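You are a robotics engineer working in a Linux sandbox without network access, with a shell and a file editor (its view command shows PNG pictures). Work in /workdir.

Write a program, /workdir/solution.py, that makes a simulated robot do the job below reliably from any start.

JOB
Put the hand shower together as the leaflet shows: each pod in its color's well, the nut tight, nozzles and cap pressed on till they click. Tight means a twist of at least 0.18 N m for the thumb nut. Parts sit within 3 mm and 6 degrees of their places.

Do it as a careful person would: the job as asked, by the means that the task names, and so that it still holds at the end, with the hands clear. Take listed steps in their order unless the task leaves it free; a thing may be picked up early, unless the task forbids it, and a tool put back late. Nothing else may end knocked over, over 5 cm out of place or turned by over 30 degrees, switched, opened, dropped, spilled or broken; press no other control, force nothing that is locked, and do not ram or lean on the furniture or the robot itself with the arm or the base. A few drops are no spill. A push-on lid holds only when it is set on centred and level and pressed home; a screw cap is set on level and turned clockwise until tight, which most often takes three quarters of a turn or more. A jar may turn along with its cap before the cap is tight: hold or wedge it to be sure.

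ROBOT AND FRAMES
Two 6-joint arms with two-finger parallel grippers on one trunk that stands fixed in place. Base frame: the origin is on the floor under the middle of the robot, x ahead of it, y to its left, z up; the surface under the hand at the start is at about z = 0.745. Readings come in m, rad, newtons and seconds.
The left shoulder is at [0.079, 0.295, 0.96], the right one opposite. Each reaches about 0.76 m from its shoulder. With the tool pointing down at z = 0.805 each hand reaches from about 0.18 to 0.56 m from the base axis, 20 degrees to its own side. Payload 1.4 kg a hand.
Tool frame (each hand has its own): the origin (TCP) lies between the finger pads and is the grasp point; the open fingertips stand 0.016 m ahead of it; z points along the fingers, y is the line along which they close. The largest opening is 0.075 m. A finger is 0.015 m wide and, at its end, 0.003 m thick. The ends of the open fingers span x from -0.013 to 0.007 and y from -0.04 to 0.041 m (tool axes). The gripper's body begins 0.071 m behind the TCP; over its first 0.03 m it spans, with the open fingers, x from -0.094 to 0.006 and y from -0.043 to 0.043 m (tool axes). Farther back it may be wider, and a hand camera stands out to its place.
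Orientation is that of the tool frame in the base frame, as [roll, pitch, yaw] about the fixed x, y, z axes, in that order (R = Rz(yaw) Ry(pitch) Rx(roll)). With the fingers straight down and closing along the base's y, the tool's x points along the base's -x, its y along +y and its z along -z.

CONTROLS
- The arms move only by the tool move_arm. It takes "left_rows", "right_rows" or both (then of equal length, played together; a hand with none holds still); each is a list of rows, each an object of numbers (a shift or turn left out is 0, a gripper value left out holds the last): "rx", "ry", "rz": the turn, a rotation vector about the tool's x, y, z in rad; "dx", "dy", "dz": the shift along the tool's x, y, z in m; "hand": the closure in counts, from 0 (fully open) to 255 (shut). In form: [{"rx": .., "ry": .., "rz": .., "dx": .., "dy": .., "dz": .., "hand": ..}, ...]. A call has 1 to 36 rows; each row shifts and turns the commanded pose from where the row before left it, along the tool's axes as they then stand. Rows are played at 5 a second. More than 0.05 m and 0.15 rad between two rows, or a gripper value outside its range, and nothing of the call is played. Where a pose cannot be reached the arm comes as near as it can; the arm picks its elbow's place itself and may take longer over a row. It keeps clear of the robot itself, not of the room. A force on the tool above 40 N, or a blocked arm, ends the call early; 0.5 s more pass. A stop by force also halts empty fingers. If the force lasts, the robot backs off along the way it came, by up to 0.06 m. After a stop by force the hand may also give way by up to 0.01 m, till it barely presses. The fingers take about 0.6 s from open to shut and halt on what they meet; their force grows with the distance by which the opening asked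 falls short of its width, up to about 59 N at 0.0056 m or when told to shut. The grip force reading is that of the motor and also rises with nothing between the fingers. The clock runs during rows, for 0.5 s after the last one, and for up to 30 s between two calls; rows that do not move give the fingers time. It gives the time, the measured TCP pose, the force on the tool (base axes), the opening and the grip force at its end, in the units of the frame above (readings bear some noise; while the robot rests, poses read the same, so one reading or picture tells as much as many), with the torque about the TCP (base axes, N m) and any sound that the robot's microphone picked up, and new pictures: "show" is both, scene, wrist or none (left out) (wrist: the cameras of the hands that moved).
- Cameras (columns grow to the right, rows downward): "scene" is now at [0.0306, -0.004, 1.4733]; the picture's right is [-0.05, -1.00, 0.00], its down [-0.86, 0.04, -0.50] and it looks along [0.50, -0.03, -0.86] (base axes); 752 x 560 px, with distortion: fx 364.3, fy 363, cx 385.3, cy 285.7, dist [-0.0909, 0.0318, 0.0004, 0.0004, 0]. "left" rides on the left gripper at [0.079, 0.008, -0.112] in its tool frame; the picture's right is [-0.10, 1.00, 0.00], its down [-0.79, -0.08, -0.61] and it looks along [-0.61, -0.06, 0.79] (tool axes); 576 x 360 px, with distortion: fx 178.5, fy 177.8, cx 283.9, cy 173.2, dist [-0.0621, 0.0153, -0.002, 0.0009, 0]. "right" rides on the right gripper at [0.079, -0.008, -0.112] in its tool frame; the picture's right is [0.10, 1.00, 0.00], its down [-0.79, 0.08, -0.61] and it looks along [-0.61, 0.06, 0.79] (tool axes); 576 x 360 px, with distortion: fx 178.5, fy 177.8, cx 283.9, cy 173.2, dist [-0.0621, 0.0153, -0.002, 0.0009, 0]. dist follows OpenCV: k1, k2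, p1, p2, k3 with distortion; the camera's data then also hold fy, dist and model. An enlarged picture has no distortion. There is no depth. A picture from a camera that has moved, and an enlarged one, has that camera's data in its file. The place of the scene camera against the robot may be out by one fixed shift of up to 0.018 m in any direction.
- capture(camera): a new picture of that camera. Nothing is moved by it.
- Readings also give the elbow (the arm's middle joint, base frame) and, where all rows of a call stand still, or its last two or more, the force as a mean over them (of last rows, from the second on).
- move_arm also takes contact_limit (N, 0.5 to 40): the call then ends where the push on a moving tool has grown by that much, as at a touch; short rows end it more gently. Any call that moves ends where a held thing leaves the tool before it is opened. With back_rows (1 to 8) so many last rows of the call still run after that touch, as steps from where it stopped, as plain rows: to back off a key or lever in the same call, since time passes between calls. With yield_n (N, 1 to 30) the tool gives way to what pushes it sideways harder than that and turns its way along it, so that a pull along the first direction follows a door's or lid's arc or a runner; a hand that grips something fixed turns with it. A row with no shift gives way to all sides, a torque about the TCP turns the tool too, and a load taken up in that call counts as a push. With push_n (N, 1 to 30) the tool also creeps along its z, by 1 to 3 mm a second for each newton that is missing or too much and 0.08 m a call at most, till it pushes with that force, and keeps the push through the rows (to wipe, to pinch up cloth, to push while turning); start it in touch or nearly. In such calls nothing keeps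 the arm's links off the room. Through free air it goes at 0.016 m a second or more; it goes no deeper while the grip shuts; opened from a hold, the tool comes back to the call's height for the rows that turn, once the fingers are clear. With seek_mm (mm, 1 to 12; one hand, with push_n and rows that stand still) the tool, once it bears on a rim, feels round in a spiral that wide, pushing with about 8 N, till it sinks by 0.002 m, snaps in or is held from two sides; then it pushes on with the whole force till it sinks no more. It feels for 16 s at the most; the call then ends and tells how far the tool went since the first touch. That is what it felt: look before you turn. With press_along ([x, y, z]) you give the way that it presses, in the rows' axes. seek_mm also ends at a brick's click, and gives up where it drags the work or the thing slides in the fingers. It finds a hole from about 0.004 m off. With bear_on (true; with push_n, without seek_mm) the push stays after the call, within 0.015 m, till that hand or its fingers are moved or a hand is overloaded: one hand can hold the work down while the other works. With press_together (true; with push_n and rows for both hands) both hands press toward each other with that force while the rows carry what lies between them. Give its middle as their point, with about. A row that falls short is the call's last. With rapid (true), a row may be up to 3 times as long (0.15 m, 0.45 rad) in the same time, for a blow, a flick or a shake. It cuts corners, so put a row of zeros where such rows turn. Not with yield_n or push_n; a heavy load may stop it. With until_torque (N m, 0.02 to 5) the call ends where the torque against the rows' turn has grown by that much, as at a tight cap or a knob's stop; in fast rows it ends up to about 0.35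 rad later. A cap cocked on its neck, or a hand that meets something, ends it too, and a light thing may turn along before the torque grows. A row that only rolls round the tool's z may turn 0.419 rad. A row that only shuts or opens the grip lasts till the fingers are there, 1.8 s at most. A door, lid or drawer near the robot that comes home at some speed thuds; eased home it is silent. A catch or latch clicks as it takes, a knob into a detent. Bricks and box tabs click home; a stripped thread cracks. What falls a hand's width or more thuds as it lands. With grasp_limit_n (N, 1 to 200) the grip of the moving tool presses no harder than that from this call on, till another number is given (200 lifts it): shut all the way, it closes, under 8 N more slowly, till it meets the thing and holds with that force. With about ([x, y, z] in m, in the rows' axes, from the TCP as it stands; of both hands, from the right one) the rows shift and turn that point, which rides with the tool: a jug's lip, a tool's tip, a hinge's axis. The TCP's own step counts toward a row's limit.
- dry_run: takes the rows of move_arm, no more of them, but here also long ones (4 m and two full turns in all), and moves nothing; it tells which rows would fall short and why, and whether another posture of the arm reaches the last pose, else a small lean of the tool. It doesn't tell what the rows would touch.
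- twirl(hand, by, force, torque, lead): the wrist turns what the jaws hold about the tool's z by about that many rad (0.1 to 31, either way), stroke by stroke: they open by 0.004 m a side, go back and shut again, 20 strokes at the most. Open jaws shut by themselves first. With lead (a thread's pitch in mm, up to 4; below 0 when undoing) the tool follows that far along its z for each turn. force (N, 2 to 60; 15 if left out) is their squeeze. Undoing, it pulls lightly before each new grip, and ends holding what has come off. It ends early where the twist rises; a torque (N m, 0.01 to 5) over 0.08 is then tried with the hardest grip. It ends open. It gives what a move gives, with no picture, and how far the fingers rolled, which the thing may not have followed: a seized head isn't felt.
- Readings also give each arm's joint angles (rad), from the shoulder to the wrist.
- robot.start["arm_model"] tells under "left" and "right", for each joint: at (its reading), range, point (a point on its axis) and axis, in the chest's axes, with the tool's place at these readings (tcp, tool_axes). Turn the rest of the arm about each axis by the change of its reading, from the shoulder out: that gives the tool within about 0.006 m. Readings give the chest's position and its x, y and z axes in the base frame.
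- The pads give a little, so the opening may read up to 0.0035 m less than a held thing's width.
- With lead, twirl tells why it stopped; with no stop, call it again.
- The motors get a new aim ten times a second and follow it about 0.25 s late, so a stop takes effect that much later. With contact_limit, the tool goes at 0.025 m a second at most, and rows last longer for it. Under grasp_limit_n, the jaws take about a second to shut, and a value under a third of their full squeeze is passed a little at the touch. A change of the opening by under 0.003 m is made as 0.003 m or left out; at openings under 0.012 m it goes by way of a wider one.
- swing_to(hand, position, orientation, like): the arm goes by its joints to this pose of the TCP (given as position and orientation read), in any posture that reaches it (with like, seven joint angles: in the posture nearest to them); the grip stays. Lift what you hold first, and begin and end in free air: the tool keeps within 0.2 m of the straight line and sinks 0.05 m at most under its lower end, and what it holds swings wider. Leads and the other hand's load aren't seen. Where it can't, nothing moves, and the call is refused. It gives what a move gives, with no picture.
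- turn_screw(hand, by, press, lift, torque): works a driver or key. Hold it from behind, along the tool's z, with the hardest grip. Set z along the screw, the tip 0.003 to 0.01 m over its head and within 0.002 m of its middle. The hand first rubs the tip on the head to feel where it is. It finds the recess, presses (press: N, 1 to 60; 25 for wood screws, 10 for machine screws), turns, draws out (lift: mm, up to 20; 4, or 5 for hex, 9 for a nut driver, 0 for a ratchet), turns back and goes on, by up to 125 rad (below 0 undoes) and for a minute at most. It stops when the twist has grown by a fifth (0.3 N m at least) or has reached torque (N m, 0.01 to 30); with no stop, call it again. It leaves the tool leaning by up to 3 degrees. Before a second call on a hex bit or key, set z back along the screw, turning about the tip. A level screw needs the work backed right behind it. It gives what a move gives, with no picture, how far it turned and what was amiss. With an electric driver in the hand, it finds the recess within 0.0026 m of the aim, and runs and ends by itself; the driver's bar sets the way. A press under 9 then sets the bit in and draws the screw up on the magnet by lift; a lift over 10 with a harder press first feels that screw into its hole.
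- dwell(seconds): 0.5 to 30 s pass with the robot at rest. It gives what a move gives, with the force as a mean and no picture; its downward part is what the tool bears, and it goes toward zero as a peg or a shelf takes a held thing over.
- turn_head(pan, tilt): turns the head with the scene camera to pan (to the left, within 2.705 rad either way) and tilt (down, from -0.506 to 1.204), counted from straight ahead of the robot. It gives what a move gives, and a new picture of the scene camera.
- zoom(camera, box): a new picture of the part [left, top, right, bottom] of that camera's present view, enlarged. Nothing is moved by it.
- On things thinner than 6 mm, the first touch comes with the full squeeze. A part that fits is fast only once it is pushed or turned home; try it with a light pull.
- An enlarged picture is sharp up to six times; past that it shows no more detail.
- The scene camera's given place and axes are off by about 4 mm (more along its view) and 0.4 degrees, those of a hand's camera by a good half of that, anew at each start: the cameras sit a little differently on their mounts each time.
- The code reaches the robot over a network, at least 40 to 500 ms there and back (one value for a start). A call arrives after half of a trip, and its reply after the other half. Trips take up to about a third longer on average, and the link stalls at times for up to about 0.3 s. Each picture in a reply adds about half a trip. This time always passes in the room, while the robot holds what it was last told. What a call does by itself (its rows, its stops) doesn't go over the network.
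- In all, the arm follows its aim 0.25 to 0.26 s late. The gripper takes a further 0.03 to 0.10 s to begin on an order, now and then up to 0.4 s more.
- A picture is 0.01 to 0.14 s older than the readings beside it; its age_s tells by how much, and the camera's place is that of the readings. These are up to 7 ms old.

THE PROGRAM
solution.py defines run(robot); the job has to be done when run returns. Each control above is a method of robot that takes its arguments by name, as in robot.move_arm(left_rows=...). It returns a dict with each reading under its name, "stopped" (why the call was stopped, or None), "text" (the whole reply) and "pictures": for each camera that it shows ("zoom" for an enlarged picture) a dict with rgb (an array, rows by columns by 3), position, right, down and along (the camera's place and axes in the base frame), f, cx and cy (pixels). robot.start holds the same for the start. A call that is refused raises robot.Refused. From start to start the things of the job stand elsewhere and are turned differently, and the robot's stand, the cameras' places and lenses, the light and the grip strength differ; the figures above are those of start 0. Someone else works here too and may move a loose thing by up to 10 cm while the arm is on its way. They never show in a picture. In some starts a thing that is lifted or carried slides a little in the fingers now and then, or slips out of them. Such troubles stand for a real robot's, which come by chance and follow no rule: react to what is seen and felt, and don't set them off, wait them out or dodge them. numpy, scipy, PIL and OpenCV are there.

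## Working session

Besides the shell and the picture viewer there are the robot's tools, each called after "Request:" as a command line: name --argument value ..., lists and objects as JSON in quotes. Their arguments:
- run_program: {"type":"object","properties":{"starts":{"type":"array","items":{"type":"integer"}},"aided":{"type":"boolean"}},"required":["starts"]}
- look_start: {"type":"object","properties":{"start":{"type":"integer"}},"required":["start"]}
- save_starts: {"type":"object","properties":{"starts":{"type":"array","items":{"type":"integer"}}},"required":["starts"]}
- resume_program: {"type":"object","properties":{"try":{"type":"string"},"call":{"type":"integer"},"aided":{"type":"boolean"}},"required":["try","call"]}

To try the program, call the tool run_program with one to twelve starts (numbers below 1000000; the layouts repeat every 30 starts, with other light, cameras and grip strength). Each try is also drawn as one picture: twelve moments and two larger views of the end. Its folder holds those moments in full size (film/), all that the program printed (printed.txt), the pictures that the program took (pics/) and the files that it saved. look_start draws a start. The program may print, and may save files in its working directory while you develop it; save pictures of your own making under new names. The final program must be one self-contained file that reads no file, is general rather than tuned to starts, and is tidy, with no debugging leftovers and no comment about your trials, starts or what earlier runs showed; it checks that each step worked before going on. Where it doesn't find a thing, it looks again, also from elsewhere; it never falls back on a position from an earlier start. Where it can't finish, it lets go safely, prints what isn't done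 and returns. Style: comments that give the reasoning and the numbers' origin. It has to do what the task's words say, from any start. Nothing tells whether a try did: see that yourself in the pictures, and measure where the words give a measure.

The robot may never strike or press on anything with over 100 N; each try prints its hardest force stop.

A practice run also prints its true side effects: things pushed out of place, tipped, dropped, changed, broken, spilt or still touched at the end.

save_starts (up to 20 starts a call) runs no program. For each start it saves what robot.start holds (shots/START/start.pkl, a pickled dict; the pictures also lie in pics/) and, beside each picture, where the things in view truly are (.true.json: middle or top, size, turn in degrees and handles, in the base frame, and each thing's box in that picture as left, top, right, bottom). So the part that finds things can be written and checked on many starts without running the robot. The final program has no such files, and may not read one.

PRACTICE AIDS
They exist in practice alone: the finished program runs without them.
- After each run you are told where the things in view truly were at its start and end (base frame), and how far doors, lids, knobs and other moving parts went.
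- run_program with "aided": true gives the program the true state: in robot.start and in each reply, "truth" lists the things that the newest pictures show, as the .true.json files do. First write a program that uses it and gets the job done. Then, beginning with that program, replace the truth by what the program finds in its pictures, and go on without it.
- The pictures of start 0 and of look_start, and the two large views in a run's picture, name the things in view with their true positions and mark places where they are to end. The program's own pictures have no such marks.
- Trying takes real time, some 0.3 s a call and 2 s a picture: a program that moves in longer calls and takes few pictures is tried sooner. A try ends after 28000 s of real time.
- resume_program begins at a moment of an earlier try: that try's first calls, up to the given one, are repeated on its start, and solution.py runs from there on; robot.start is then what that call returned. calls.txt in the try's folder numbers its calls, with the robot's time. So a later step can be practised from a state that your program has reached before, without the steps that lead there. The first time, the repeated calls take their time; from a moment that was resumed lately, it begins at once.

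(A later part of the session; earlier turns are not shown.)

```bash
cd /workdir && cat /tmp/m1.txt /tmp/m2.txt | cut -c1-220 | grep -a "180\|robot\|\["; grep -v "find \|survey\|CHECK" runs/026_start42/log.txt | cut -c1-200 | sed -n '1,32p'; echo ...; grep -v "find \|survey\|CHECK" runs/026_start42/log.txt | cut -c1-200 | sed -n '/RIGHT orange/,$p' | grep -v "move to\|!!" | head -120
```

```text
12 robot 618s cpu 636s body [547.  35.] 
   white pod 180: DRAG:whi 0.499 [  4. 184.  20.   0.] DRAG:whi 0.429 [  4. 154.   0.   0.] DRAG:whi 0.370 [ 10. 190.   0.   0.] whi:l-37>90(54) whi:l-37>0(53)
   nozzle 180: DRAG:noz 0.409 [ 33. 213.   0.   0.] DRAG:noz 00 robot 352s cpu 33s body [500.  -4.] 
   white pod 180: whi:r-40>90(49) whi:l-40>0(49)
   black pod 180: bla:l-40>90(50) bla:l-40>0(49)
   cap 180: DRAG:cap 0.531 [  6. 201.  20.   0.] DRAG:cap 0.464 [  4. 199.   0. -60.] cap:r50>90(40) cap:r-40>0(50)
0 robot 361s cpu 69s body [500.  -4.] 
   white pod 180: whi:l50>90(40) whi:l-40>0(49)
   black pod 180: DRAG:bla 0.362 [-16. 164.   0.   0.] bla:l-37>90(52) bla:l-40>0(50)
0 robot 394s cpu 261s body [500.  -4.] 
   white pod 180: whi:l50>90(40) whi:l-40>0(49)
   black pod 180: bla:l0>180(0) bla:l0>180(0) bla:l0>180(0) bla:l0>180(0) bla:l0>180(0) [the black pod cannot be gripped]
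1 robot 549s cpu 86s body [ 528. -144.] 
   black pod 180: bla:r-40>90(49) bla:l-40>0(49)
   orange pod 180: ora:l-40>90(49) ora:r-40>0(50)
   nozzle 180: noz:l50>92(37) noz:l-40>0(52)
   nozzle 180: noz:r50>92(38) noz:r-40>0(51)
   cap 180: cap:r50>90(39) cap:r-40>0(50)
3 robot 449s cpu 44s body [577.  82.] 
   white pod 180: whi:l50>90(40) whi:l50>0(40)
   orange pod 180: ora:l-40>90(50) ora:l-40>0(49)
6 robot 483s cpu 32s body [531.   9.] 
   black pod 180: bla:l50>90(40) bla:l-40>0(49)
   orange pod 180: ora:l-40>90(49) ora:r-37>0(53)
   nozzle 180: noz:r50>92(38) noz:r-40>0(51)
  8   441  PRINT RIGHT white filter pod 180
  8   441  ferry white pod@[517.4 406.6] (left,right)
  8   441   take left white pod@[517.4 406.6] (-0.2975,0,1)
  8   441    approach left white pod@[517.4 406.6] [518.3 406.3  28.5]
 10   456     travel left to [518.3 406.3  57.5] tcp[519.7 407.2  59.8] F[-2.3 -0.7  0.0] Mz 0.00 w 27.8
 12   457      busyness 26.0 0.00
 12   457     recognise True 180 180
 12   457     measure white pod q0.77 dx [ 0.5 -2.5  0.0 -0.2  1.2  1.2  0.3 -0.4  0.0] at [517.9 404.1] 180.0 err [ 5.3  3.8 -2.7 -1.6  2.5  0.6]
 12   457    !! approach Tipped('the white pod lies 180 degrees from upright')
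 12   457   !! take Tipped('the white pod lies 180 degrees from upright')
 12   457  !! ferry Tipped('the white pod lies 180 degrees from upright')
 12   457  PRINT Seen: the white pod lies 180 degrees from upright.
 12   457  ferry white pod@[517.9 404.1]/180 (left,right)
 12   457   take left white pod@[517.9 404.1]/180 (-3.185,0.925,1)
 12   457    approach left white pod@[517.9 404.1]/180 [510.5 404.4  19.8]
 13   465     travel left to [472.1 406.1  48.8] tcp[468.1 401.4  42.4] F[ 0.8  0.9 -2.4] Mz -0.01 w 41.8
 15   466     recognise False 180 180
 15   466     measure white pod q0.25 dx [ 2.4 -0.6  0.0 -3.5  0.9  3.0 -0.5 -0.5  0.3] at [517.9 404.1] 180.0 err [ 5.3  3.8 -2.7 -1.6  2.5  0.6]
 15   466    !! approach Trouble('the white pod is not where it was')
 15   466   !! take Trouble('the white pod is not where it was')
 15   466  !! ferry Trouble('the white pod is not where it was')
 15   466  PRINT Trouble: the white pod is not where it was.
 15   466  withdraw
 18   475   move to [469.0 401.1 120.1] tcp[471.6 401.0 125.8] F[ 0.2 -0.3 -0.2] Mz -0.02 w 50.8
 26   480  ferry white pod@[517.4 406.6] (left,right)
 26   480   take left white pod@[517.4 406.6] (-0.3001,0,1)
 26   480    approach left white pod@[517.4 406.6] [518.3 406.3  28.5]
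 28   494     travel left to [518.3 406.3  57.5] tcp[518.5 406.4  58.6] F[-3.4 -0.3  0.0] Mz 0.02 w 50.8
 30   495      busyness 26.0 0.00
 30   495     recognise True 180 180
 30   495     measure white pod q0.75 dx [ 0.1 -0.6 -0.0 -0.3  2.2  0.3  0.2 -0.2  0.0] at [517.5 405.9] 180.0 err [ 5.0  6.0 -2.4 -1.5  2.3  0.6]
 30   495    !! approach Tipped('the white pod lies 180 degrees from upright')
...
 90   630  PRINT RIGHT orange filter pod 180
 90   630  ferry orange pod@[641.2 111.3] (left,right)
 90   630   take left orange pod@[641.2 111.3] (-0.3263,0.6981,1)
 90   630    approach left orange pod@[641.2 111.3] [632.5 114.2  25.5]
 91   633     travel left to [609.5 122.0  54.5] tcp[610.9 123.0  55.1] F[-1.9  0.6 -0.2] Mz 0.02 w 50.8
 93   634      busyness 26.0 0.45
 93   634     recognise False 0 0
 93   634     measure orange pod q0.77 dx [-0.6  0.5  0.0  2.5 -2.1  6.6  1.3 -1.9 -0.5] at [640.6 111.8] 0.0 err [ 7.4  4.2  3.9 -0.4  0.4  0.0]
 95   637    measure orange pod q0.58 dx [ 0.3  0.2  0.0 -0.8 -0.7  0.1  0.4 -0.0 -0.1] at [640.9 112.1] 0.0 err [ 6.6  3.5  4.0 -0.0  0.4 -0.0]
 96   639    shut tcp[632.0 116.0  26.4] F[ 1.3 -0.7 -0.2] Mz 0.00 w 26.8
 98   641    feel q0.79 dx [ 0.1  0.1 -0.3 -0.0 -0.2  0.1] grip [ 9.5  0.1 26.2]
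 98   641   put left T[470.0 160.0]/0
 99   644    travel left to [461.1 162.8  76.3] tcp[459.7 164.7  78.1] foot[468.4 162.0  51.7] lean 0.4 F[ 0.1 -0.6  0.4] Mz 0.02 w 26.6
100   644    feel q0.86 dx [ 2.1  0.1  1.9 -0.1  1.3  0.5] grip [12.0  0.3 27.9]
106   651    measure orange pod q0.77 dx [ 0.3  0.5  0.0 -0.5 -0.9  0.5 -0.6 -0.4 -0.1] at [473.3 159.8] -0.1 err [ 6.1  2.6  4.5 -0.6  0.0 -0.1]
106   651  PRINT RIGHT spray nozzle 61
106   651  ferry nozzle@[ 578.7 -297.2] (left,right)
106   651   take right nozzle@[ 578.7 -297.2] (1.83,0,1)
106   651    approach right nozzle@[ 578.7 -297.2] [ 578.4 -296.2   24.5]
109   666     travel right to [ 578.4 -296.2   57.5] tcp[ 578.8 -295.6   58.8] F[-2.2 -0.7  0.3] Mz -0.03 w 30.1
111   666     recognise True 61 300
111   666     measure nozzle q0.67 dx [ 3.4 -5.3  1.6 -0.9  1.8  2.1  0.1  0.1 -1.0] at [ 582.0 -302.5] 301.6 err [ 7.6  5.8  0.1 -0.4 -1.3 -2.0]
111   666  PRINT Seen: the nozzle lies 61 degrees from upright.
111   666  ferry nozzle@[ 582.0 -302.5]/61 (left,right)
111   666   take right nozzle@[ 582.0 -302.5]/61 (0,0.2793,1)
111   666    approach right nozzle@[ 582.0 -302.5]/61 [ 581.1 -300.9   21.9]
112   680     travel right to [ 576.1 -292.9   54.9] tcp[ 576.2 -291.1   53.7] F[ 2.6  0.6 -0.5] Mz -0.02 w 36.2
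114   681     recognise False 61 302
114   681     measure nozzle q0.39 dx [ 0.3  2.6 -0.6 -0.1 -0.7 -1.8  0.0  0.0 -0.0] at [ 582.3 -299.9] 301.0 err [ 7.5  5.1 -1.7 -0.4 -1.3 -2.0]
116   688    measure nozzle q0.45 dx [ 0.1  0.5  0.0 -0.1 -0.5 -0.3 -0.1 -0.1 -0.0] at [ 582.5 -299.3] 301.0 err [ 7.4  4.6 -2.0 -0.5 -1.3 -2.0]
117   692    inch [-1.0 -1.8] tcp[ 581.1 -297.5   24.0] F[-2.8 -0.7 -1.2] Mz 0.02 w 36.2
119   694    measure nozzle q0.45 dx [ 0.1 -0.0 -0.1 -0.0  0.0 -0.0 -0.0 -0.0 -0.0] at [ 582.6 -299.4] 300.9 err [ 7.3  4.6 -2.0 -0.5 -1.4 -2.0]
120   698    inch [-2.1 -0.4] tcp[ 580.6 -298.2   21.9] F[-2.8  0.3 -0.2] Mz 0.03 w 36.2
121   699    shut tcp[ 580.5 -298.0   22.1] F[-0.1  0.2 -0.4] Mz -0.03 w 19.8
123   701    feel q0.22 dx [ 0.2  1.1 -0.8  0.0  0.2  0.2] grip [10.0  0.1 12.5]
123   701   put right T[ 500.0 -305.0]/61
124   709    travel right to [ 499.3 -307.5   71.7] tcp[ 500.0 -307.0   72.0] foot[ 498.5 -313.2   57.3] lean 61.1 F[-0.8  0.2 -0.6] Mz 0.01 w 19.8
125   709    feel q0.20 dx [ 1.7 -0.0 -2.4  0.0 -1.0  0.6] grip [ 8.6  0.5 13.8]
131   717    measure nozzle q0.22 dx [ 0.2  0.0  0.9 -0.4 -0.0 -1.0  0.0 -0.1  0.0] at [ 500.3 -305.4] 75.4 err [ 7.3  4.6 -2.0 -0.5 -1.4 -2.0]
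131   717  PRINT Trouble: the nozzle is not where it was.
131   717  withdraw
142   729  ferry nozzle@[751.1 -39.2] (left,right)
142   729   drag nozzle@[751.1 -39.2]
142   729    approach right nozzle@[751.1 -39.2] [743.6 -35.1  24.9]
144   750     travel right to [690.0 -55.2  57.9] tcp[689.6 -57.3  59.3] F[-0.3  0.5  0.0] Mz -0.01 w 37.8
146   752     recognise False 0 -0
146   752     measure nozzle q0.79 dx [ 0.1 -1.6  0.0 -0.6  4.7  5.3  0.5 -1.1  1.1] at [751.1 -40.8] -0.0 err [ 6.8  9.3  3.3  0.0 -2.5 -1.0]
149   756    measure nozzle q0.77 dx [ 0.1 -0.3  0.0 -0.3  1.7 -0.7  0.1 -0.1  0.0] at [751.2 -41.1] 0.0 err [ 6.5 11.0  2.6  0.1 -2.6 -0.9]
151   760    measure nozzle q0.72 dx [-0.1 -0.0  0.0  0.1  0.1 -0.2 -0.0  0.0 -0.0] at [751.2 -41.1] 0.0 err [ 6.5 11.1  2.4  0.1 -2.6 -0.9]
152   762    dip 0.008689 [ 1.0  0.0 15.5] tcp[744.7 -36.0  30.8] F[-4.5 -2.1  1.9] Mz 0.01 w 0.0
153   764    dip 0.007929 [ 1.0  0.0 15.5] tcp[743.9 -36.6  24.5] F[-5.7 -2.4  2.6] Mz 0.03 w 0.0
157   770    measure nozzle q0.22 dx [29.1  1.8  0.0 -9.3 -1.0 -8.0  0.6  0.0  0.4] at [685.6 -65.7] 0.0 err [ 6.5 11.1  2.4  0.1 -2.6 -0.9]
157   770  PRINT Trouble: the nozzle is not where it was.
157   770  withdraw
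168   784  ferry nozzle@[738.5 -46.3]/92 (left,right)
168   784   drag nozzle@[738.5 -46.3]/92
168   784    approach right nozzle@[738.5 -46.3]/92 [733.1 -43.6  27.4]
171   825     travel right to [679.4 -63.0  60.4] tcp[678.4 -64.5  61.4] F[-2.1 -0.4  0.0] Mz -0.02 w 10.0
173   826     recognise False 92 193
173   826     measure nozzle q0.70 dx [ 0.3  0.5 -0.1 -0.6 -0.8 -1.8 -1.4 -0.2 -0.2] at [738.8 -45.9] 193.4 err [ 6.0 10.3  0.6 -1.3 -2.7 -1.1]
176   835    measure nozzle q0.68 dx [-0.3 -0.3 -0.4  2.1  1.9 -1.7 -0.7 -0.2  0.0] at [738.5 -46.2] 192.9 err [ 8.1 12.2 -1.1 -2.0 -2.9 -1.1]
178   838    measure nozzle q0.65 dx [ 0.3 -0.3 -0.2 -0.1  0.1 -0.9 -0.1 -0.1  0.0] at [738.8 -46.5] 192.7 err [ 8.0 12.4 -1.9 -2.1 -3.1 -1.0]
179   841    dip 0.01178 [ 1.0  0.0 15.5] tcp[734.4 -40.7  32.2] F[-6.5 -2.8  2.8] Mz 0.01 w 0.0
180   843    dip 0.006734 [ 1.0  0.0 15.5] tcp[734.7 -40.5  31.8] F[-5.2 -2.2  3.6] Mz 0.00 w 0.0
181   845    dip 0.006375 [ 1.0  0.0 15.5] tcp[735.2 -40.2  31.6] F[-4.1 -1.7  3.2] Mz -0.02 w 0.0
185   851    measure nozzle q0.18 dx [15.7 -3.5 -1.6 -5.2  0.8 -6.2  0.6  0.1  0.4] at [673.0 -70.2] 192.7 err [ 8.0 12.4 -1.9 -2.1 -3.1 -1.0]
185   851  PRINT Trouble: the nozzle is not where it was.
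185   851  withdraw
196   864  ferry nozzle@[720.8 -51.8] (left,right)
196   864   drag nozzle@[720.8 -51.8]
196   864    approach right nozzle@[720.8 -51.8] [716.3 -48.8  28.2]
199   886     travel right to [670.3 -65.4  61.2] tcp[670.0 -66.7  61.6] F[0.2 0.6 0.4] Mz 0.01 w 10.0
201   887     recognise True 180 0
201   887     measure nozzle q0.66 dx [ 1.6  0.6 -0.0 -3.4 -0.9  3.7  1.3  0.8  0.0] at [722.4 -51.2] -0.0 err [ 4.7 11.4  1.8 -0.8 -2.3 -1.0]
201   887  PRINT Seen: the nozzle lies 180 degrees from upright.
201   887  ferry nozzle@[722.4 -51.2]/180 (left,right)
201   887   drag nozzle@[722.4 -51.2]/180
201   887    approach right nozzle@[722.4 -51.2]/180 [717.9 -48.1  28.2]
202   919     travel right to [671.9 -64.8  61.2] tcp[671.7 -66.8  63.6] F[-0.5  0.0 -0.8] Mz 0.04 w 36.0
204   920     recognise False 180 -0
204   920     measure nozzle q0.72 dx [-0.1  0.2 -0.0 -0.2 -0.3  1.3  0.3 -0.1 -0.0] at [722.3 -51.0] -0.0 err [ 4.5 11.2  3.1 -0.5 -2.4 -1.0]
207   924    measure nozzle q0.66 dx [-0.0 -0.3 -0.0 -0.1  1.3 -0.0  0.3  0.1 -0.1] at [722.3 -51.3] -0.1 err [ 4.4 12.5  3.0 -0.2 -2.3 -1.1]
209   928    measure nozzle q0.67 dx [-0.1  0.2 -0.0  0.1 -0.2 -0.0  0.0  0.0 -0.0] at [722.2 -51.1] -0.1 err [ 4.4 12.3  3.0 -0.2 -2.3 -1.1]
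210   930    dip 0.008522 [ 1.0  0.0 15.5] tcp[717.5 -48.0  30.5] F[-4.6 -1.8  1.8] Mz 0.06 w 0.0
211   932    dip 0.004348 [ 1.0  0.0 15.5] tcp[717.1 -48.4  29.4] F[-4.6 -2.2  2.1] Mz 0.01 w 0.0
215   938    measure nozzle q0.30 dx [20.6 -8.2 -0.0 -5.8  2.1 -9.3  1.0 -0.1  0.3] at [677.0 -83.0] -0.1 err [-1.4 14.4 -6.3  0.8 -2.4 -0.7]
215   938   take right nozzle@[677.0 -83.0]/180 (0.3181,0.8029,1)
215   938    approach right nozzle@[677.0 -83.0]/180 [670.8 -85.0  17.9]
216   958     travel right to [638.4 -95.6  50.9] tcp[638.2 -93.6  52.4] F[1.7 0.3 0.1] Mz -0.02 w 0.0
218   960     recognise False 180 -0
218   960     measure nozzle q0.25 dx [-0.4  8.7 -0.0 -0.1 -5.7 -1.6  0.4 -0.1 -0.7] at [677.0 -83.0] -0.1 err [-1.4 14.4 -6.3  0.8 -2.4 -0.7]
218   960  PRINT Trouble: the nozzle is not where it was.
218   960  withdraw
229   978  ferry nozzle@[720.5 -51.9] (left,right)
229   978   drag nozzle@[720.5 -51.9]
229   978    approach right nozzle@[720.5 -51.9] [716.0 -48.9  28.2]
232  1000     travel right to [669.9 -65.2  61.2] tcp[669.0 -67.1  63.1] F[-1.9 -1.7  0.5] Mz -0.03 w 45.0
234  1001     recognise True 180 0
234  1001     measure nozzle q0.67 dx [-1.5  1.2  0.0  2.3 -1.6  9.0 -1.5  0.2 -0.6] at [719.0 -50.7] 0.0 err [ 1.0 12.7  2.7 -0.7 -2.3 -1.3]
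234  1001  PRINT Seen: the nozzle lies 180 degrees from upright.
234  1001  ferry nozzle@[719.0 -50.7]/180 (left,right)
234  1001   drag nozzle@[719.0 -50.7]/180
234  1001    approach right nozzle@[719.0 -50.7]/180 [714.5 -47.7  28.2]
235  1032     travel right to [668.5 -64.2  61.2] tcp[666.2 -65.4  58.9] F[-1.2 -0.6 -0.2] Mz 0.00 w 36.0
237  1033     recognise False 180 0
237  1033     measure nozzle q0.72 dx [ 0.2 -0.5 -0.0 -0.2  0.1  0.7  0.2 -0.1  0.1] at [719.2 -51.2] -0.0 err [ 0.8 12.9  3.5 -0.4 -2.3 -1.3]
240  1038    measure nozzle q0.69 dx [-0.1 -0.3 -0.0  0.1  1.4 -0.3  0.2  0.0 -0.1] at [719.1 -51.5] -0.0 err [ 0.9 14.3  3.1 -0.2 -2.3 -1.4]
242  1041    measure nozzle q0.69 dx [ 0.0  0.4 -0.0 -0.0 -0.4  0.0  0.0 -0.0  0.0] at [719.2 -51.2] -0.0 err [ 0.9 13.8  3.2 -0.2 -2.3 -1.3]
243  1043    dip 0.01091 [ 1.0  0.0 15.5] tcp[715.3 -48.0  29.7] F[-5.1 -2.0  2.0] Mz 0.00 w 0.0
244  1045    dip 0.003509 [ 1.0  0.0 15.5] tcp[715.3 -48.1  29.6] F[-2.4 -0.8  1.8] Mz 0.03 w 0.0
248  1051    measure nozzle q0.42 dx [21.5  8.7  0.0 -5.7 -2.7 -3.6  0.2  0.1  0.1] at [674.8 -66.2] -0.0 err [-4.9 11.2 -0.5 -0.0 -2.2 -1.2]
248  1051   take right nozzle@[674.8 -66.2]/180 (0.3459,0.8029,1)
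248  1051    approach right nozzle@[674.8 -66.2]/180 [668.7 -68.4  17.9]
249  1071     travel right to [636.5 -79.9  50.9] tcp[636.3 -77.8  53.4] F[-2.2 -0.2 -1.0] Mz -0.02 w 0.0
251  1073     recognise False 180 -0
251  1073     measure nozzle q0.68 dx [ 4.2  4.1  0.0 -3.5 -3.1  2.2 -0.3  0.0 -0.2] at [679.0 -62.1] -0.0 err [-8.3  8.1  1.7 -0.3 -2.2 -1.4]
253  1082    measure nozzle q0.43 dx [-0.2  0.7 -0.0  1.2 -3.5 -0.1  0.3 -0.0  0.2] at [678.8 -61.3] -0.0 err [-7.2  4.6  1.6 -0.0 -2.2 -1.1]
254  1086    inch [-3.7  3.7] tcp[671.7 -64.8  20.1] F[ 0.3  1.0 -0.1] Mz -0.01 w 36.0
256  1088    measure nozzle q0.40 dx [-0.1  0.2 -0.0  0.1 -0.2 -0.1  0.1 -0.0  0.0] at [678.7 -61.2] -0.0 err [-7.1  4.4  1.5  0.1 -2.2 -1.1]
257  1092    inch [0.3 1.7] tcp[671.8 -63.7  17.2] F[-2.0 -0.1 -0.2] Mz 0.03 w 36.0
```

```bash
cd /workdir && wc -l parts/*.py && cat parts/10_base.py parts/20_shapes.py
```

```text
    94 parts/10_base.py
   289 parts/20_shapes.py
   190 parts/30_vision.py
   152 parts/35_overview.py
   181 parts/40_arm.py
   272 parts/50_hand.py
    35 parts/60_table.py
   173 parts/70_plan.py
   246 parts/80_job.py
   349 parts/90_steps.py
  1981 total
"""Assemble the hand shower with two soft, sticky arms."""
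import contextlib
import itertools
from dataclasses import dataclass

import cv2
import numpy as np
from scipy.spatial import ConvexHull
from scipy.spatial.transform import Rotation

MM = 1e-3
DEG = np.pi / 180
UP = np.array([0.0, 0.0, 1.0])
TABLE = 0.745                         # height of the table top, from the task
DOWN = np.diag([-1.0, 1.0, -1.0])     # tool axes with the fingers straight down
ROUND = np.arange(24) * 15 * DEG      # the yaws tried where a yaw is free or unknown


class Trouble(Exception):
    """A step did not work; it may be tried again after a fresh look."""


class Stopped(Trouble):
    """The robot ended a move early."""


class Tipped(Exception):
    """A part lies another way up than was thought, so the step has to be planned anew."""


class Hopeless(Exception):
    """The job cannot be finished."""


# ---------------------------------------------------------------- rigid motions

def turn(vector):
    return Rotation.from_rotvec(vector).as_matrix()


def turn_vector(matrix):
    return Rotation.from_matrix(matrix).as_rotvec()


def frame(place=(0, 0, 0), axes=np.eye(3)):
    pose = np.eye(4)
    pose[:3, :3], pose[:3, 3] = axes, place
    return pose


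def inverse(pose):
    return frame(-pose[:3, :3].T @ pose[:3, 3], pose[:3, :3].T)


def apply(pose, points):
    return np.asarray(points) @ pose[:3, :3].T + pose[:3, 3]


def shifted(poses, shift):
    poses = np.array(poses)
    poses[..., :3, 3] += shift
    return poses


def nudged(pose, x):
    """A pose shifted by x[:3] and turned about its origin by x[3:], both in its parent's axes."""
    return frame(pose[:3, 3] + x[:3], turn(x[3:]) @ pose[:3, :3])


def standing(xy, yaw=0.0, height=0.0):
    """Pose of an upright thing whose foot is `height` above the table."""
    return frame((xy[0], xy[1], TABLE + height), turn(UP * yaw))


def ray(angle):
    return np.array([np.cos(angle), np.sin(angle)])


def bearing(vector):
    return float(np.arctan2(vector[1], vector[0]))


def wrap(angle, period=2 * np.pi):
    return (angle + period / 2) % period - period / 2


def lean(pose):
    """Angle between a pose's z axis and the vertical."""
    return float(np.arccos(np.clip(pose[2, 2], -1, 1)))


def norm(vector):
    return float(np.linalg.norm(vector))


# ---------------------------------------------------------------- the parts' shapes

class Shape:
    """Edges that a camera can see on a thing, and the solids that hide edges.

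    Given in mm, z up from the thing's foot. tubes: (x, y, inner r, outer r, z0, z1);
    circles: (x, y, r, z); lines: two ends; rods, whose outlines are edges: two ends (x, y, z, r).
    """

    def __init__(self, tubes=(), circles=(), rods=(), lines=()):
        self.tubes = np.array(tubes, float).reshape(-1, 6)
        self.circles = np.array(circles, float).reshape(-1, 4)
        self.rods = np.array(rods, float).reshape(-1, 2, 4)
        self.lines = np.array(lines, float).reshape(-1, 2, 3)

    def __add__(self, other):
        return Shape(*(np.concatenate([getattr(self, field), getattr(other, field)])
                       for field in ('tubes', 'circles', 'rods', 'lines')))

    def moved(self, x, y, z, yaw=0.0):
        shape = Shape() + self
        for field in vars(shape).values():
            field[..., :2] = field[..., :2] @ turn(UP * yaw)[:2, :2].T + (x, y)
        shape.tubes[:, 4:] += z
        shape.circles[:, 3] += z
        shape.rods[..., 2] += z
        shape.lines[..., 2] += z
        return shape

    def rim(self):
        """Radius and height of the highest of the wide circles."""
        wide = self.circles[self.circles[:, 2] > 0.95 * self.circles[:, 2].max()]
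        return wide[wide[:, 3].argmax(), 2:]

    def skin(self):
        """Points (m) round the tubes' rims."""
        return np.array([(*((x, y) + outer * ray(angle)), z) for x, y, _, outer, *ends in self.tubes
                         for angle in np.linspace(0, 2 * np.pi, 4 + int(outer / 3), endpoint=False)
                         for z in ends]) * MM

    def edges(self, eye):
        """Points (m) and directions along the edges that are in sight from `eye`."""
        points, directions = [], []
        for x, y, radius, z in self.circles:
            count = int(np.clip(6 * radius, 10, 170))
            round_ = ray(np.arange(count) * 2 * np.pi / count).T
            points.append(np.c_[(x, y) + radius * round_, np.full(count, z)])
            directions.append(np.c_[-round_[:, 1], round_[:, 0], np.zeros(count)])
        lines = list(self.lines)
        for rod in self.rods:
            ends, radii = rod[:, :3], rod[:, 3:]
            axis = (ends[1] - ends[0]) / norm(ends[1] - ends[0])
            side = np.cross(axis, eye / MM - ends[0])
            if norm(side) > 1.2 * radii.max():
                forward = radii.mean() / norm(side)
                side /= norm(side)
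                for aside in np.sqrt(1 - forward ** 2) * np.array([1, -1]):
                    lines.append(ends + radii * (forward * np.cross(side, axis) + aside * side))
        for start, end in lines:
            count = max(2, int(norm(end - start) / 1.6))
            points.append(start + (np.arange(count)[:, None] + 0.5) / count * (end - start))
            directions.append(np.tile((end - start) / norm(end - start), (count, 1)))
        points, directions = np.vstack(points) * MM, np.vstack(directions)
        seen = ~self.hides(eye, points)
        return points[seen], directions[seen]

    def hides(self, eye, points, grow=-0.2):
        """Which points lie behind a solid; it is shrunk a little so as not to hide its own edges."""
        points, sight = points / MM, (eye - points) / MM
        rise = np.where(np.abs(sight[:, 2]) < 1e-6, 1e-6, sight[:, 2])
        flat = sight[:, :2]
        hidden = np.zeros(len(points), bool)
        for x, y, inner, outer, z0, z1 in self.tubes:
            ends = (np.array([[z0 - grow], [z1 + grow]]) - points[:, 2]) / rise
            enter, leave = np.maximum(ends.min(0), 0), np.minimum(ends.max(0), 1)
            offset = points[:, :2] - (x, y)
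            nearest = -(offset * flat).sum(1) / ((flat * flat).sum(1) + 1e-9)
            along = np.array([np.clip(nearest, enter, np.maximum(enter, leave)), enter, leave])
            radius = np.linalg.norm(offset + along[..., None] * flat, axis=2)
            hidden |= (leave > enter) & (radius[0] < outer + grow) & (radius.max(0) > inner - grow)
        return hidden


def wall(radius, z0, z1):
    return [((0, 0, z0, radius), (0, 0, z1, radius))]


def square(half, z):
    corners = [(half, half, z), (-half, half, z), (-half, -half, z), (half, -half, z)]
    return [(corners[i - 1], corners[i]) for i in range(4)]


# Sizes in mm, measured by fitting these shapes to enlarged pictures of the parts.
# The body's x axis runs along its handle.
FLOOR, WELL_TOP, RIM, POST_TOP, ROD_TOP = 6.0, 12.5, 22.0, 64.0, 76.0
WELLS = [28 * ray(angle * DEG) for angle in (90, 210, 330)]
HOLES = [35 * ray(angle * DEG) for angle in (0, 90, 180, 270)]

BODY = Shape(
    tubes=[(0, 0, 50.3, 54.75, 0, RIM), (0, 0, 0, 54.75, 0, FLOOR), (0, 0, 0, 4.2, 0, POST_TOP),
           (0, 0, 0, 3, 0, ROD_TOP - 1)] + [(x, y, 14.7, 17.1, FLOOR, WELL_TOP) for x, y in WELLS]
    + [(x, 0, 0, 9.5, 0, 22) for x in range(65, 200, 16)],
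    circles=[(0, 0, 54.75, RIM), (0, 0, 51, RIM), (0, 0, 50, FLOOR), (0, 0, 54.75, 3.4),
             (0, 0, 2, ROD_TOP)]
    + [(x, y, r, z) for x, y in WELLS
       for r, z in ((17.1, WELL_TOP), (15.55, WELL_TOP), (17.1, FLOOR), (14.4, FLOOR))],
    rods=wall(3, POST_TOP, ROD_TOP - 2) + [((95, 0, 10.5, 11.5), (185, 0, 10.5, 11.5))],
    lines=square(4, POST_TOP)
    + [((x, y, FLOOR), (x, y, POST_TOP)) for x in (-4, 4) for y in (-4, 4)])
POD = Shape(tubes=[(0, 0, 0, 14, 0, 26)], circles=[(0, 0, 14, 26), (0, 0, 14, 1.2)],
            rods=wall(14, 1.2, 26))
RING = Shape(tubes=[(0, 0, 45.5, 55, 5, 19), (0, 0, 45.5, 49.5, 0, 19)],
             circles=[(0, 0, 55, 19), (0, 0, 45.5, 19), (0, 0, 55, 5), (0, 0, 45.5, 0)],
             rods=wall(55, 5, 19))
SPREADER = Shape(tubes=[(0, 0, 6.2, 44.5, 0, 3), (0, 0, 6.2, 9.6, 0, 17)],
                 circles=[(0, 0, 44.5, 3), (0, 0, 9.6, 17), (0, 0, 6.2, 17), (0, 0, 9.6, 3)],
                 rods=wall(9.6, 3, 17))
ROTOR = Shape(tubes=[(0, 0, 10.4, 23.6, 0, 13)],
              circles=[(0, 0, 23.6, 13), (0, 0, 13.6, 13), (0, 0, 10.4, 13), (0, 0, 23.6, 0),
                       (0, 0, 10.4, 0)],
              rods=wall(23.6, 0, 13))
FACE = Shape(tubes=[(0, 0, 0, 55, 0, 17), (0, 0, 0, 54, 0, 18), (0, 0, 0, 13, 0, 29.5)],
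             circles=[(0, 0, 54, 18), (0, 0, 55, 0), (0, 0, 13, 29.5), (0, 0, 13, 18)]
             + [(x, y, 9, 18) for x, y in HOLES],
             rods=wall(55, 0, 17), lines=square(4.25, 29.5))
NUT = Shape(tubes=[(0, 0, 0, 13.3, 0, 12), (0, 0, 0, 8, 0, 18)],
            circles=[(0, 0, 13.3, 12), (0, 0, 12.3, 0), (0, 0, 8, 18), (0, 0, 8, 12),
                     (0, 0, 3.3, 18), (0, 0, 3.3, 0)],
            rods=wall(13.3, 0.7, 12) + wall(8, 12, 18))
NOZZLE = Shape(tubes=[(0, 0, 0, 11, 5.3, 15), (0, 0, 0, 8, 0, 16)],
               circles=[(0, 0, 11, 15), (0, 0, 11, 5.3), (0, 0, 8, 0)],
               rods=wall(11, 5.3, 15) + wall(8, 0, 5.3))
CAP = Shape(tubes=[(0, 0, 0, 12.5, 0, 11.5), (0, 0, 0, 7, 0, 14.5)],
            circles=[(0, 0, 12.5, 11.5), (0, 0, 12.5, 0), (0, 0, 8, 0)], rods=wall(12.5, 0, 11.5))


@dataclass(frozen=True)
class Kind:
    """What is known of a sort of part; lengths in mm."""
    name: str
    shape: Shape
    colour: tuple        # of its top, as red, green and blue over those of the table beside it
    radius: float        # of its footprint
    height: float
    width: float         # between the pads
    tip: float           # height of the fingertips above its foot when it is gripped
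    seat: float = 0.0    # height of its foot above the table once it is fitted
    entries: tuple = ()  # heights above the seat at which it passes into something narrow
    offset: float = 0.0  # from its axis to where it is gripped
    symmetry: int = 0    # in how many yaws it looks the same; 0 if it is round
    clicks: bool = False
    rests: tuple = ()    # angles (degrees) from upright at which it can come to rest after a fall
    pattern: str = ''    # the end that is not plain, where its outline does not tell the ends apart

    @property
    def waist(self):
        """The point on its axis by which it is gripped when it has fallen over."""
        return UP * max(self.shape.tubes[0, 4:].mean(), 8) * MM

    def resting(self, tilt):
        """Its pose when it has tipped toward x by `tilt`, with its waist over the origin."""
        axes = turn((0, tilt, 0))
        lowest = (self.shape.tubes[:, 4:] * np.cos(tilt) - self.shape.tubes[:, 3:4] * np.sin(tilt)).min()
        return frame((-axes[0] @ self.waist, 0, -lowest * MM), axes)


WHITE, BLACK, CHROME = (1.45,) * 3, (0.42,) * 3, ()     # chrome mirrors whatever is about
ORANGE, BLUE, YELLOW = (1.4, 0.87, 0.5), (0.38, 0.58, 1.05), (1.45, 1.3, 0.57)
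RED, TEAL = (0.9, 0.33, 0.3), (0.41, 1.02, 1.0)

SHOWER = Kind('body', BODY, CHROME, 55, ROD_TOP, 8, 30, symmetry=1)
PODS = [Kind(name, POD, colour, 14, 26, 28, 13, FLOOR, (WELL_TOP - FLOOR,), rests=(90, 180),
             pattern='top')
        for name, colour in (('white pod', WHITE), ('black pod', BLACK), ('orange pod', ORANGE))]
SPACER = Kind('spacer ring', RING, BLUE, 55, 19, 9.5, 8, RIM - 5, (5,), offset=50.25)
PLATE = Kind('spreader plate', SPREADER, YELLOW, 44.5, 17, 19.2, 7, 32, (POST_TOP - 32,))
WHEEL = Kind('rotor', ROTOR, RED, 23.6, 13, 47.2, 4.5, 35, (14,))
FRONT = Kind('face plate', FACE, CHROME, 55, 29.5, 26, 21.5, 36, (26, 14), symmetry=4)
THUMB = Kind('thumb nut', NUT, BLACK, 13.6, 18, 26.6, 3.5, 65.7, (10.3,), rests=(90, 131, 180))
SPRAY = Kind('nozzle', NOZZLE, TEAL, 11, 17, 22, 9, 48, (6,), clicks=True, rests=(61, 92, 180))
COVER = Kind('cap', CAP, WHITE, 12.5, 15, 25, 4, 77.5, (6,), clicks=True, rests=(90, 180),
             pattern='foot')
ORDER = [*PODS, SPACER, PLATE, WHEEL, FRONT, THUMB, *[SPRAY] * 4, COVER]     # as on the leaflet


class Part:
    """A loose part, or the body with all that is fitted to it: where and how it rests."""

    def __init__(self, kind, xy, yaw=0.0, tilt=0, shape=None):
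        self.kind, self.xy, self.yaw = kind, np.array(xy, float), yaw
        self.tilt = tilt         # degrees from upright, toward its yaw
        self.shape = shape or kind.shape
        self.doubt = 5 * MM      # of its place

    def corrected(self, x):
        """Its pose if it is off by x[:2] and turned by x[2]."""
        return standing(self.xy + x[:2], self.yaw + x[2]) @ self.kind.resting(self.tilt * DEG)

    @property
    def pose(self):
        return self.corrected(np.zeros(3))

    def stances(self):
        """The part in all the ways in which it may have come to rest here."""
        return [Part(self.kind, self.xy, yaw, tilt) for tilt in (0, *self.kind.rests)
                for yaw in (ROUND if tilt % 180 else (0,))]

    def tubes(self):
        """Its solids as upright tubes: x, y, inner and outer radius, top (m, base frame)."""
        tubes = self.shape.tubes * MM
        tops = apply(standing(self.xy, self.yaw), tubes[:, [0, 1, 5]])
        return np.c_[tops[:, :2], tubes[:, 2:4], tops[:, 2]]


@dataclass(eq=False)
class Seat:
    """A part's place in the body: x, y and the height of its foot (mm), and its yaw there."""
    kind: Kind
    xy: np.ndarray
    height: float
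    twist: float = 0.0

    def pose(self, body, height=None):
        """The part's pose there, or at another height (m) above the table."""
        height = self.height * MM if height is None else height
        return body.pose @ frame((*self.xy * MM, height), turn(UP * self.twist))


def assembled(seats):
    return sum((seat.kind.shape.moved(*seat.xy, seat.height, seat.twist) for seat in seats), BODY)


class Fingers:
    """The two fingers at a given opening, in the tool frame (mm).

    Each is a triangular plate, 3 mm thick at its tip. The outline was triangulated from the
    hand camera at several openings. Rows: z, x of the edge toward the camera, x of the far
    edge, thickness.
    """
    SECTIONS = np.array([(15.5, 6.5, 5, 2.5), (12, 6.8, -2.5, 3), (-14, 8.3, -28, 7),
                         (-45, 10, -58, 17), (-66, 11, -94, 25)])

    def __init__(self, opening):
        self.half = opening / MM / 2

    def corners(self, side, sections=SECTIONS):
        return np.array([(x, side * (self.half + y), z) for z, near, far, thick in sections
                         for x in (near, far) for y in (0, thick)]) * MM

    def pieces(self):
        """Corner points of convex pieces; the last is the gripper's body (from the task)."""
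        body = np.array(list(itertools.product((-94, 10), (-62, 62), (-66, -100)))) * MM
        return [self.corners(side, self.SECTIONS[rows]) for side in (1, -1)
                for rows in (slice(0, 3), slice(2, 5))] + [body]

    def hides(self, eye, points):
        hidden = np.zeros(len(points), bool)
        for piece in self.pieces():
            planes = ConvexHull(piece).equations
            outside = points @ planes[:, :3].T + planes[:, 3]
            rate = (eye - points) @ planes[:, :3].T
            crossing = -outside / np.where(np.abs(rate) < 1e-9, 1e-9, rate)
            enter = np.where(rate < 0, crossing, 0).max(1).clip(0)
            hidden |= enter < np.where(rate >= 0, crossing, 1).min(1).clip(max=1)
        return hidden

    def outline(self):
        """The edges by which the open fingers stand out against the table."""
        lines = []
        for side in (1, -1):
            outer = [(near, side * (self.half + thick), z) for z, near, _, thick in self.SECTIONS]
            inner = [(far, side * self.half, z) for z, _, far, _ in self.SECTIONS]
            end = (outer[0][0], side * (self.half + 0.4), outer[0][2])
            lines += [(outer[0], outer[2]), (outer[2], outer[3]), (outer[0], end), (end, inner[1]),
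                      (inner[1], inner[2])]
        return Shape(lines=lines)

    def skin(self, camera):
        """Points over the hand's underside, the camera's housing included, for clearances."""
        z = np.r_[15.5, 12, np.arange(6, -67, -8)]
        near, far, thick = (np.interp(-z, -self.SECTIONS[:, 0], self.SECTIONS[:, i])
                            for i in (1, 2, 3))
        points = [np.c_[near + share * (far - near), side * (self.half + out * thick), z]
                  for side in (1, -1) for share in (0, 0.33, 0.67, 1) for out in (0, 1)]
        points.append([(x, y, -68) for x in np.linspace(-94, 6, 6) for y in np.linspace(-43, 43, 5)])
        housing = np.array(list(itertools.product((-13, 0, 13), (-13, 0, 13), (-26, 0)))) * MM
        return np.vstack([np.vstack(points) * MM, apply(camera, housing)])
```

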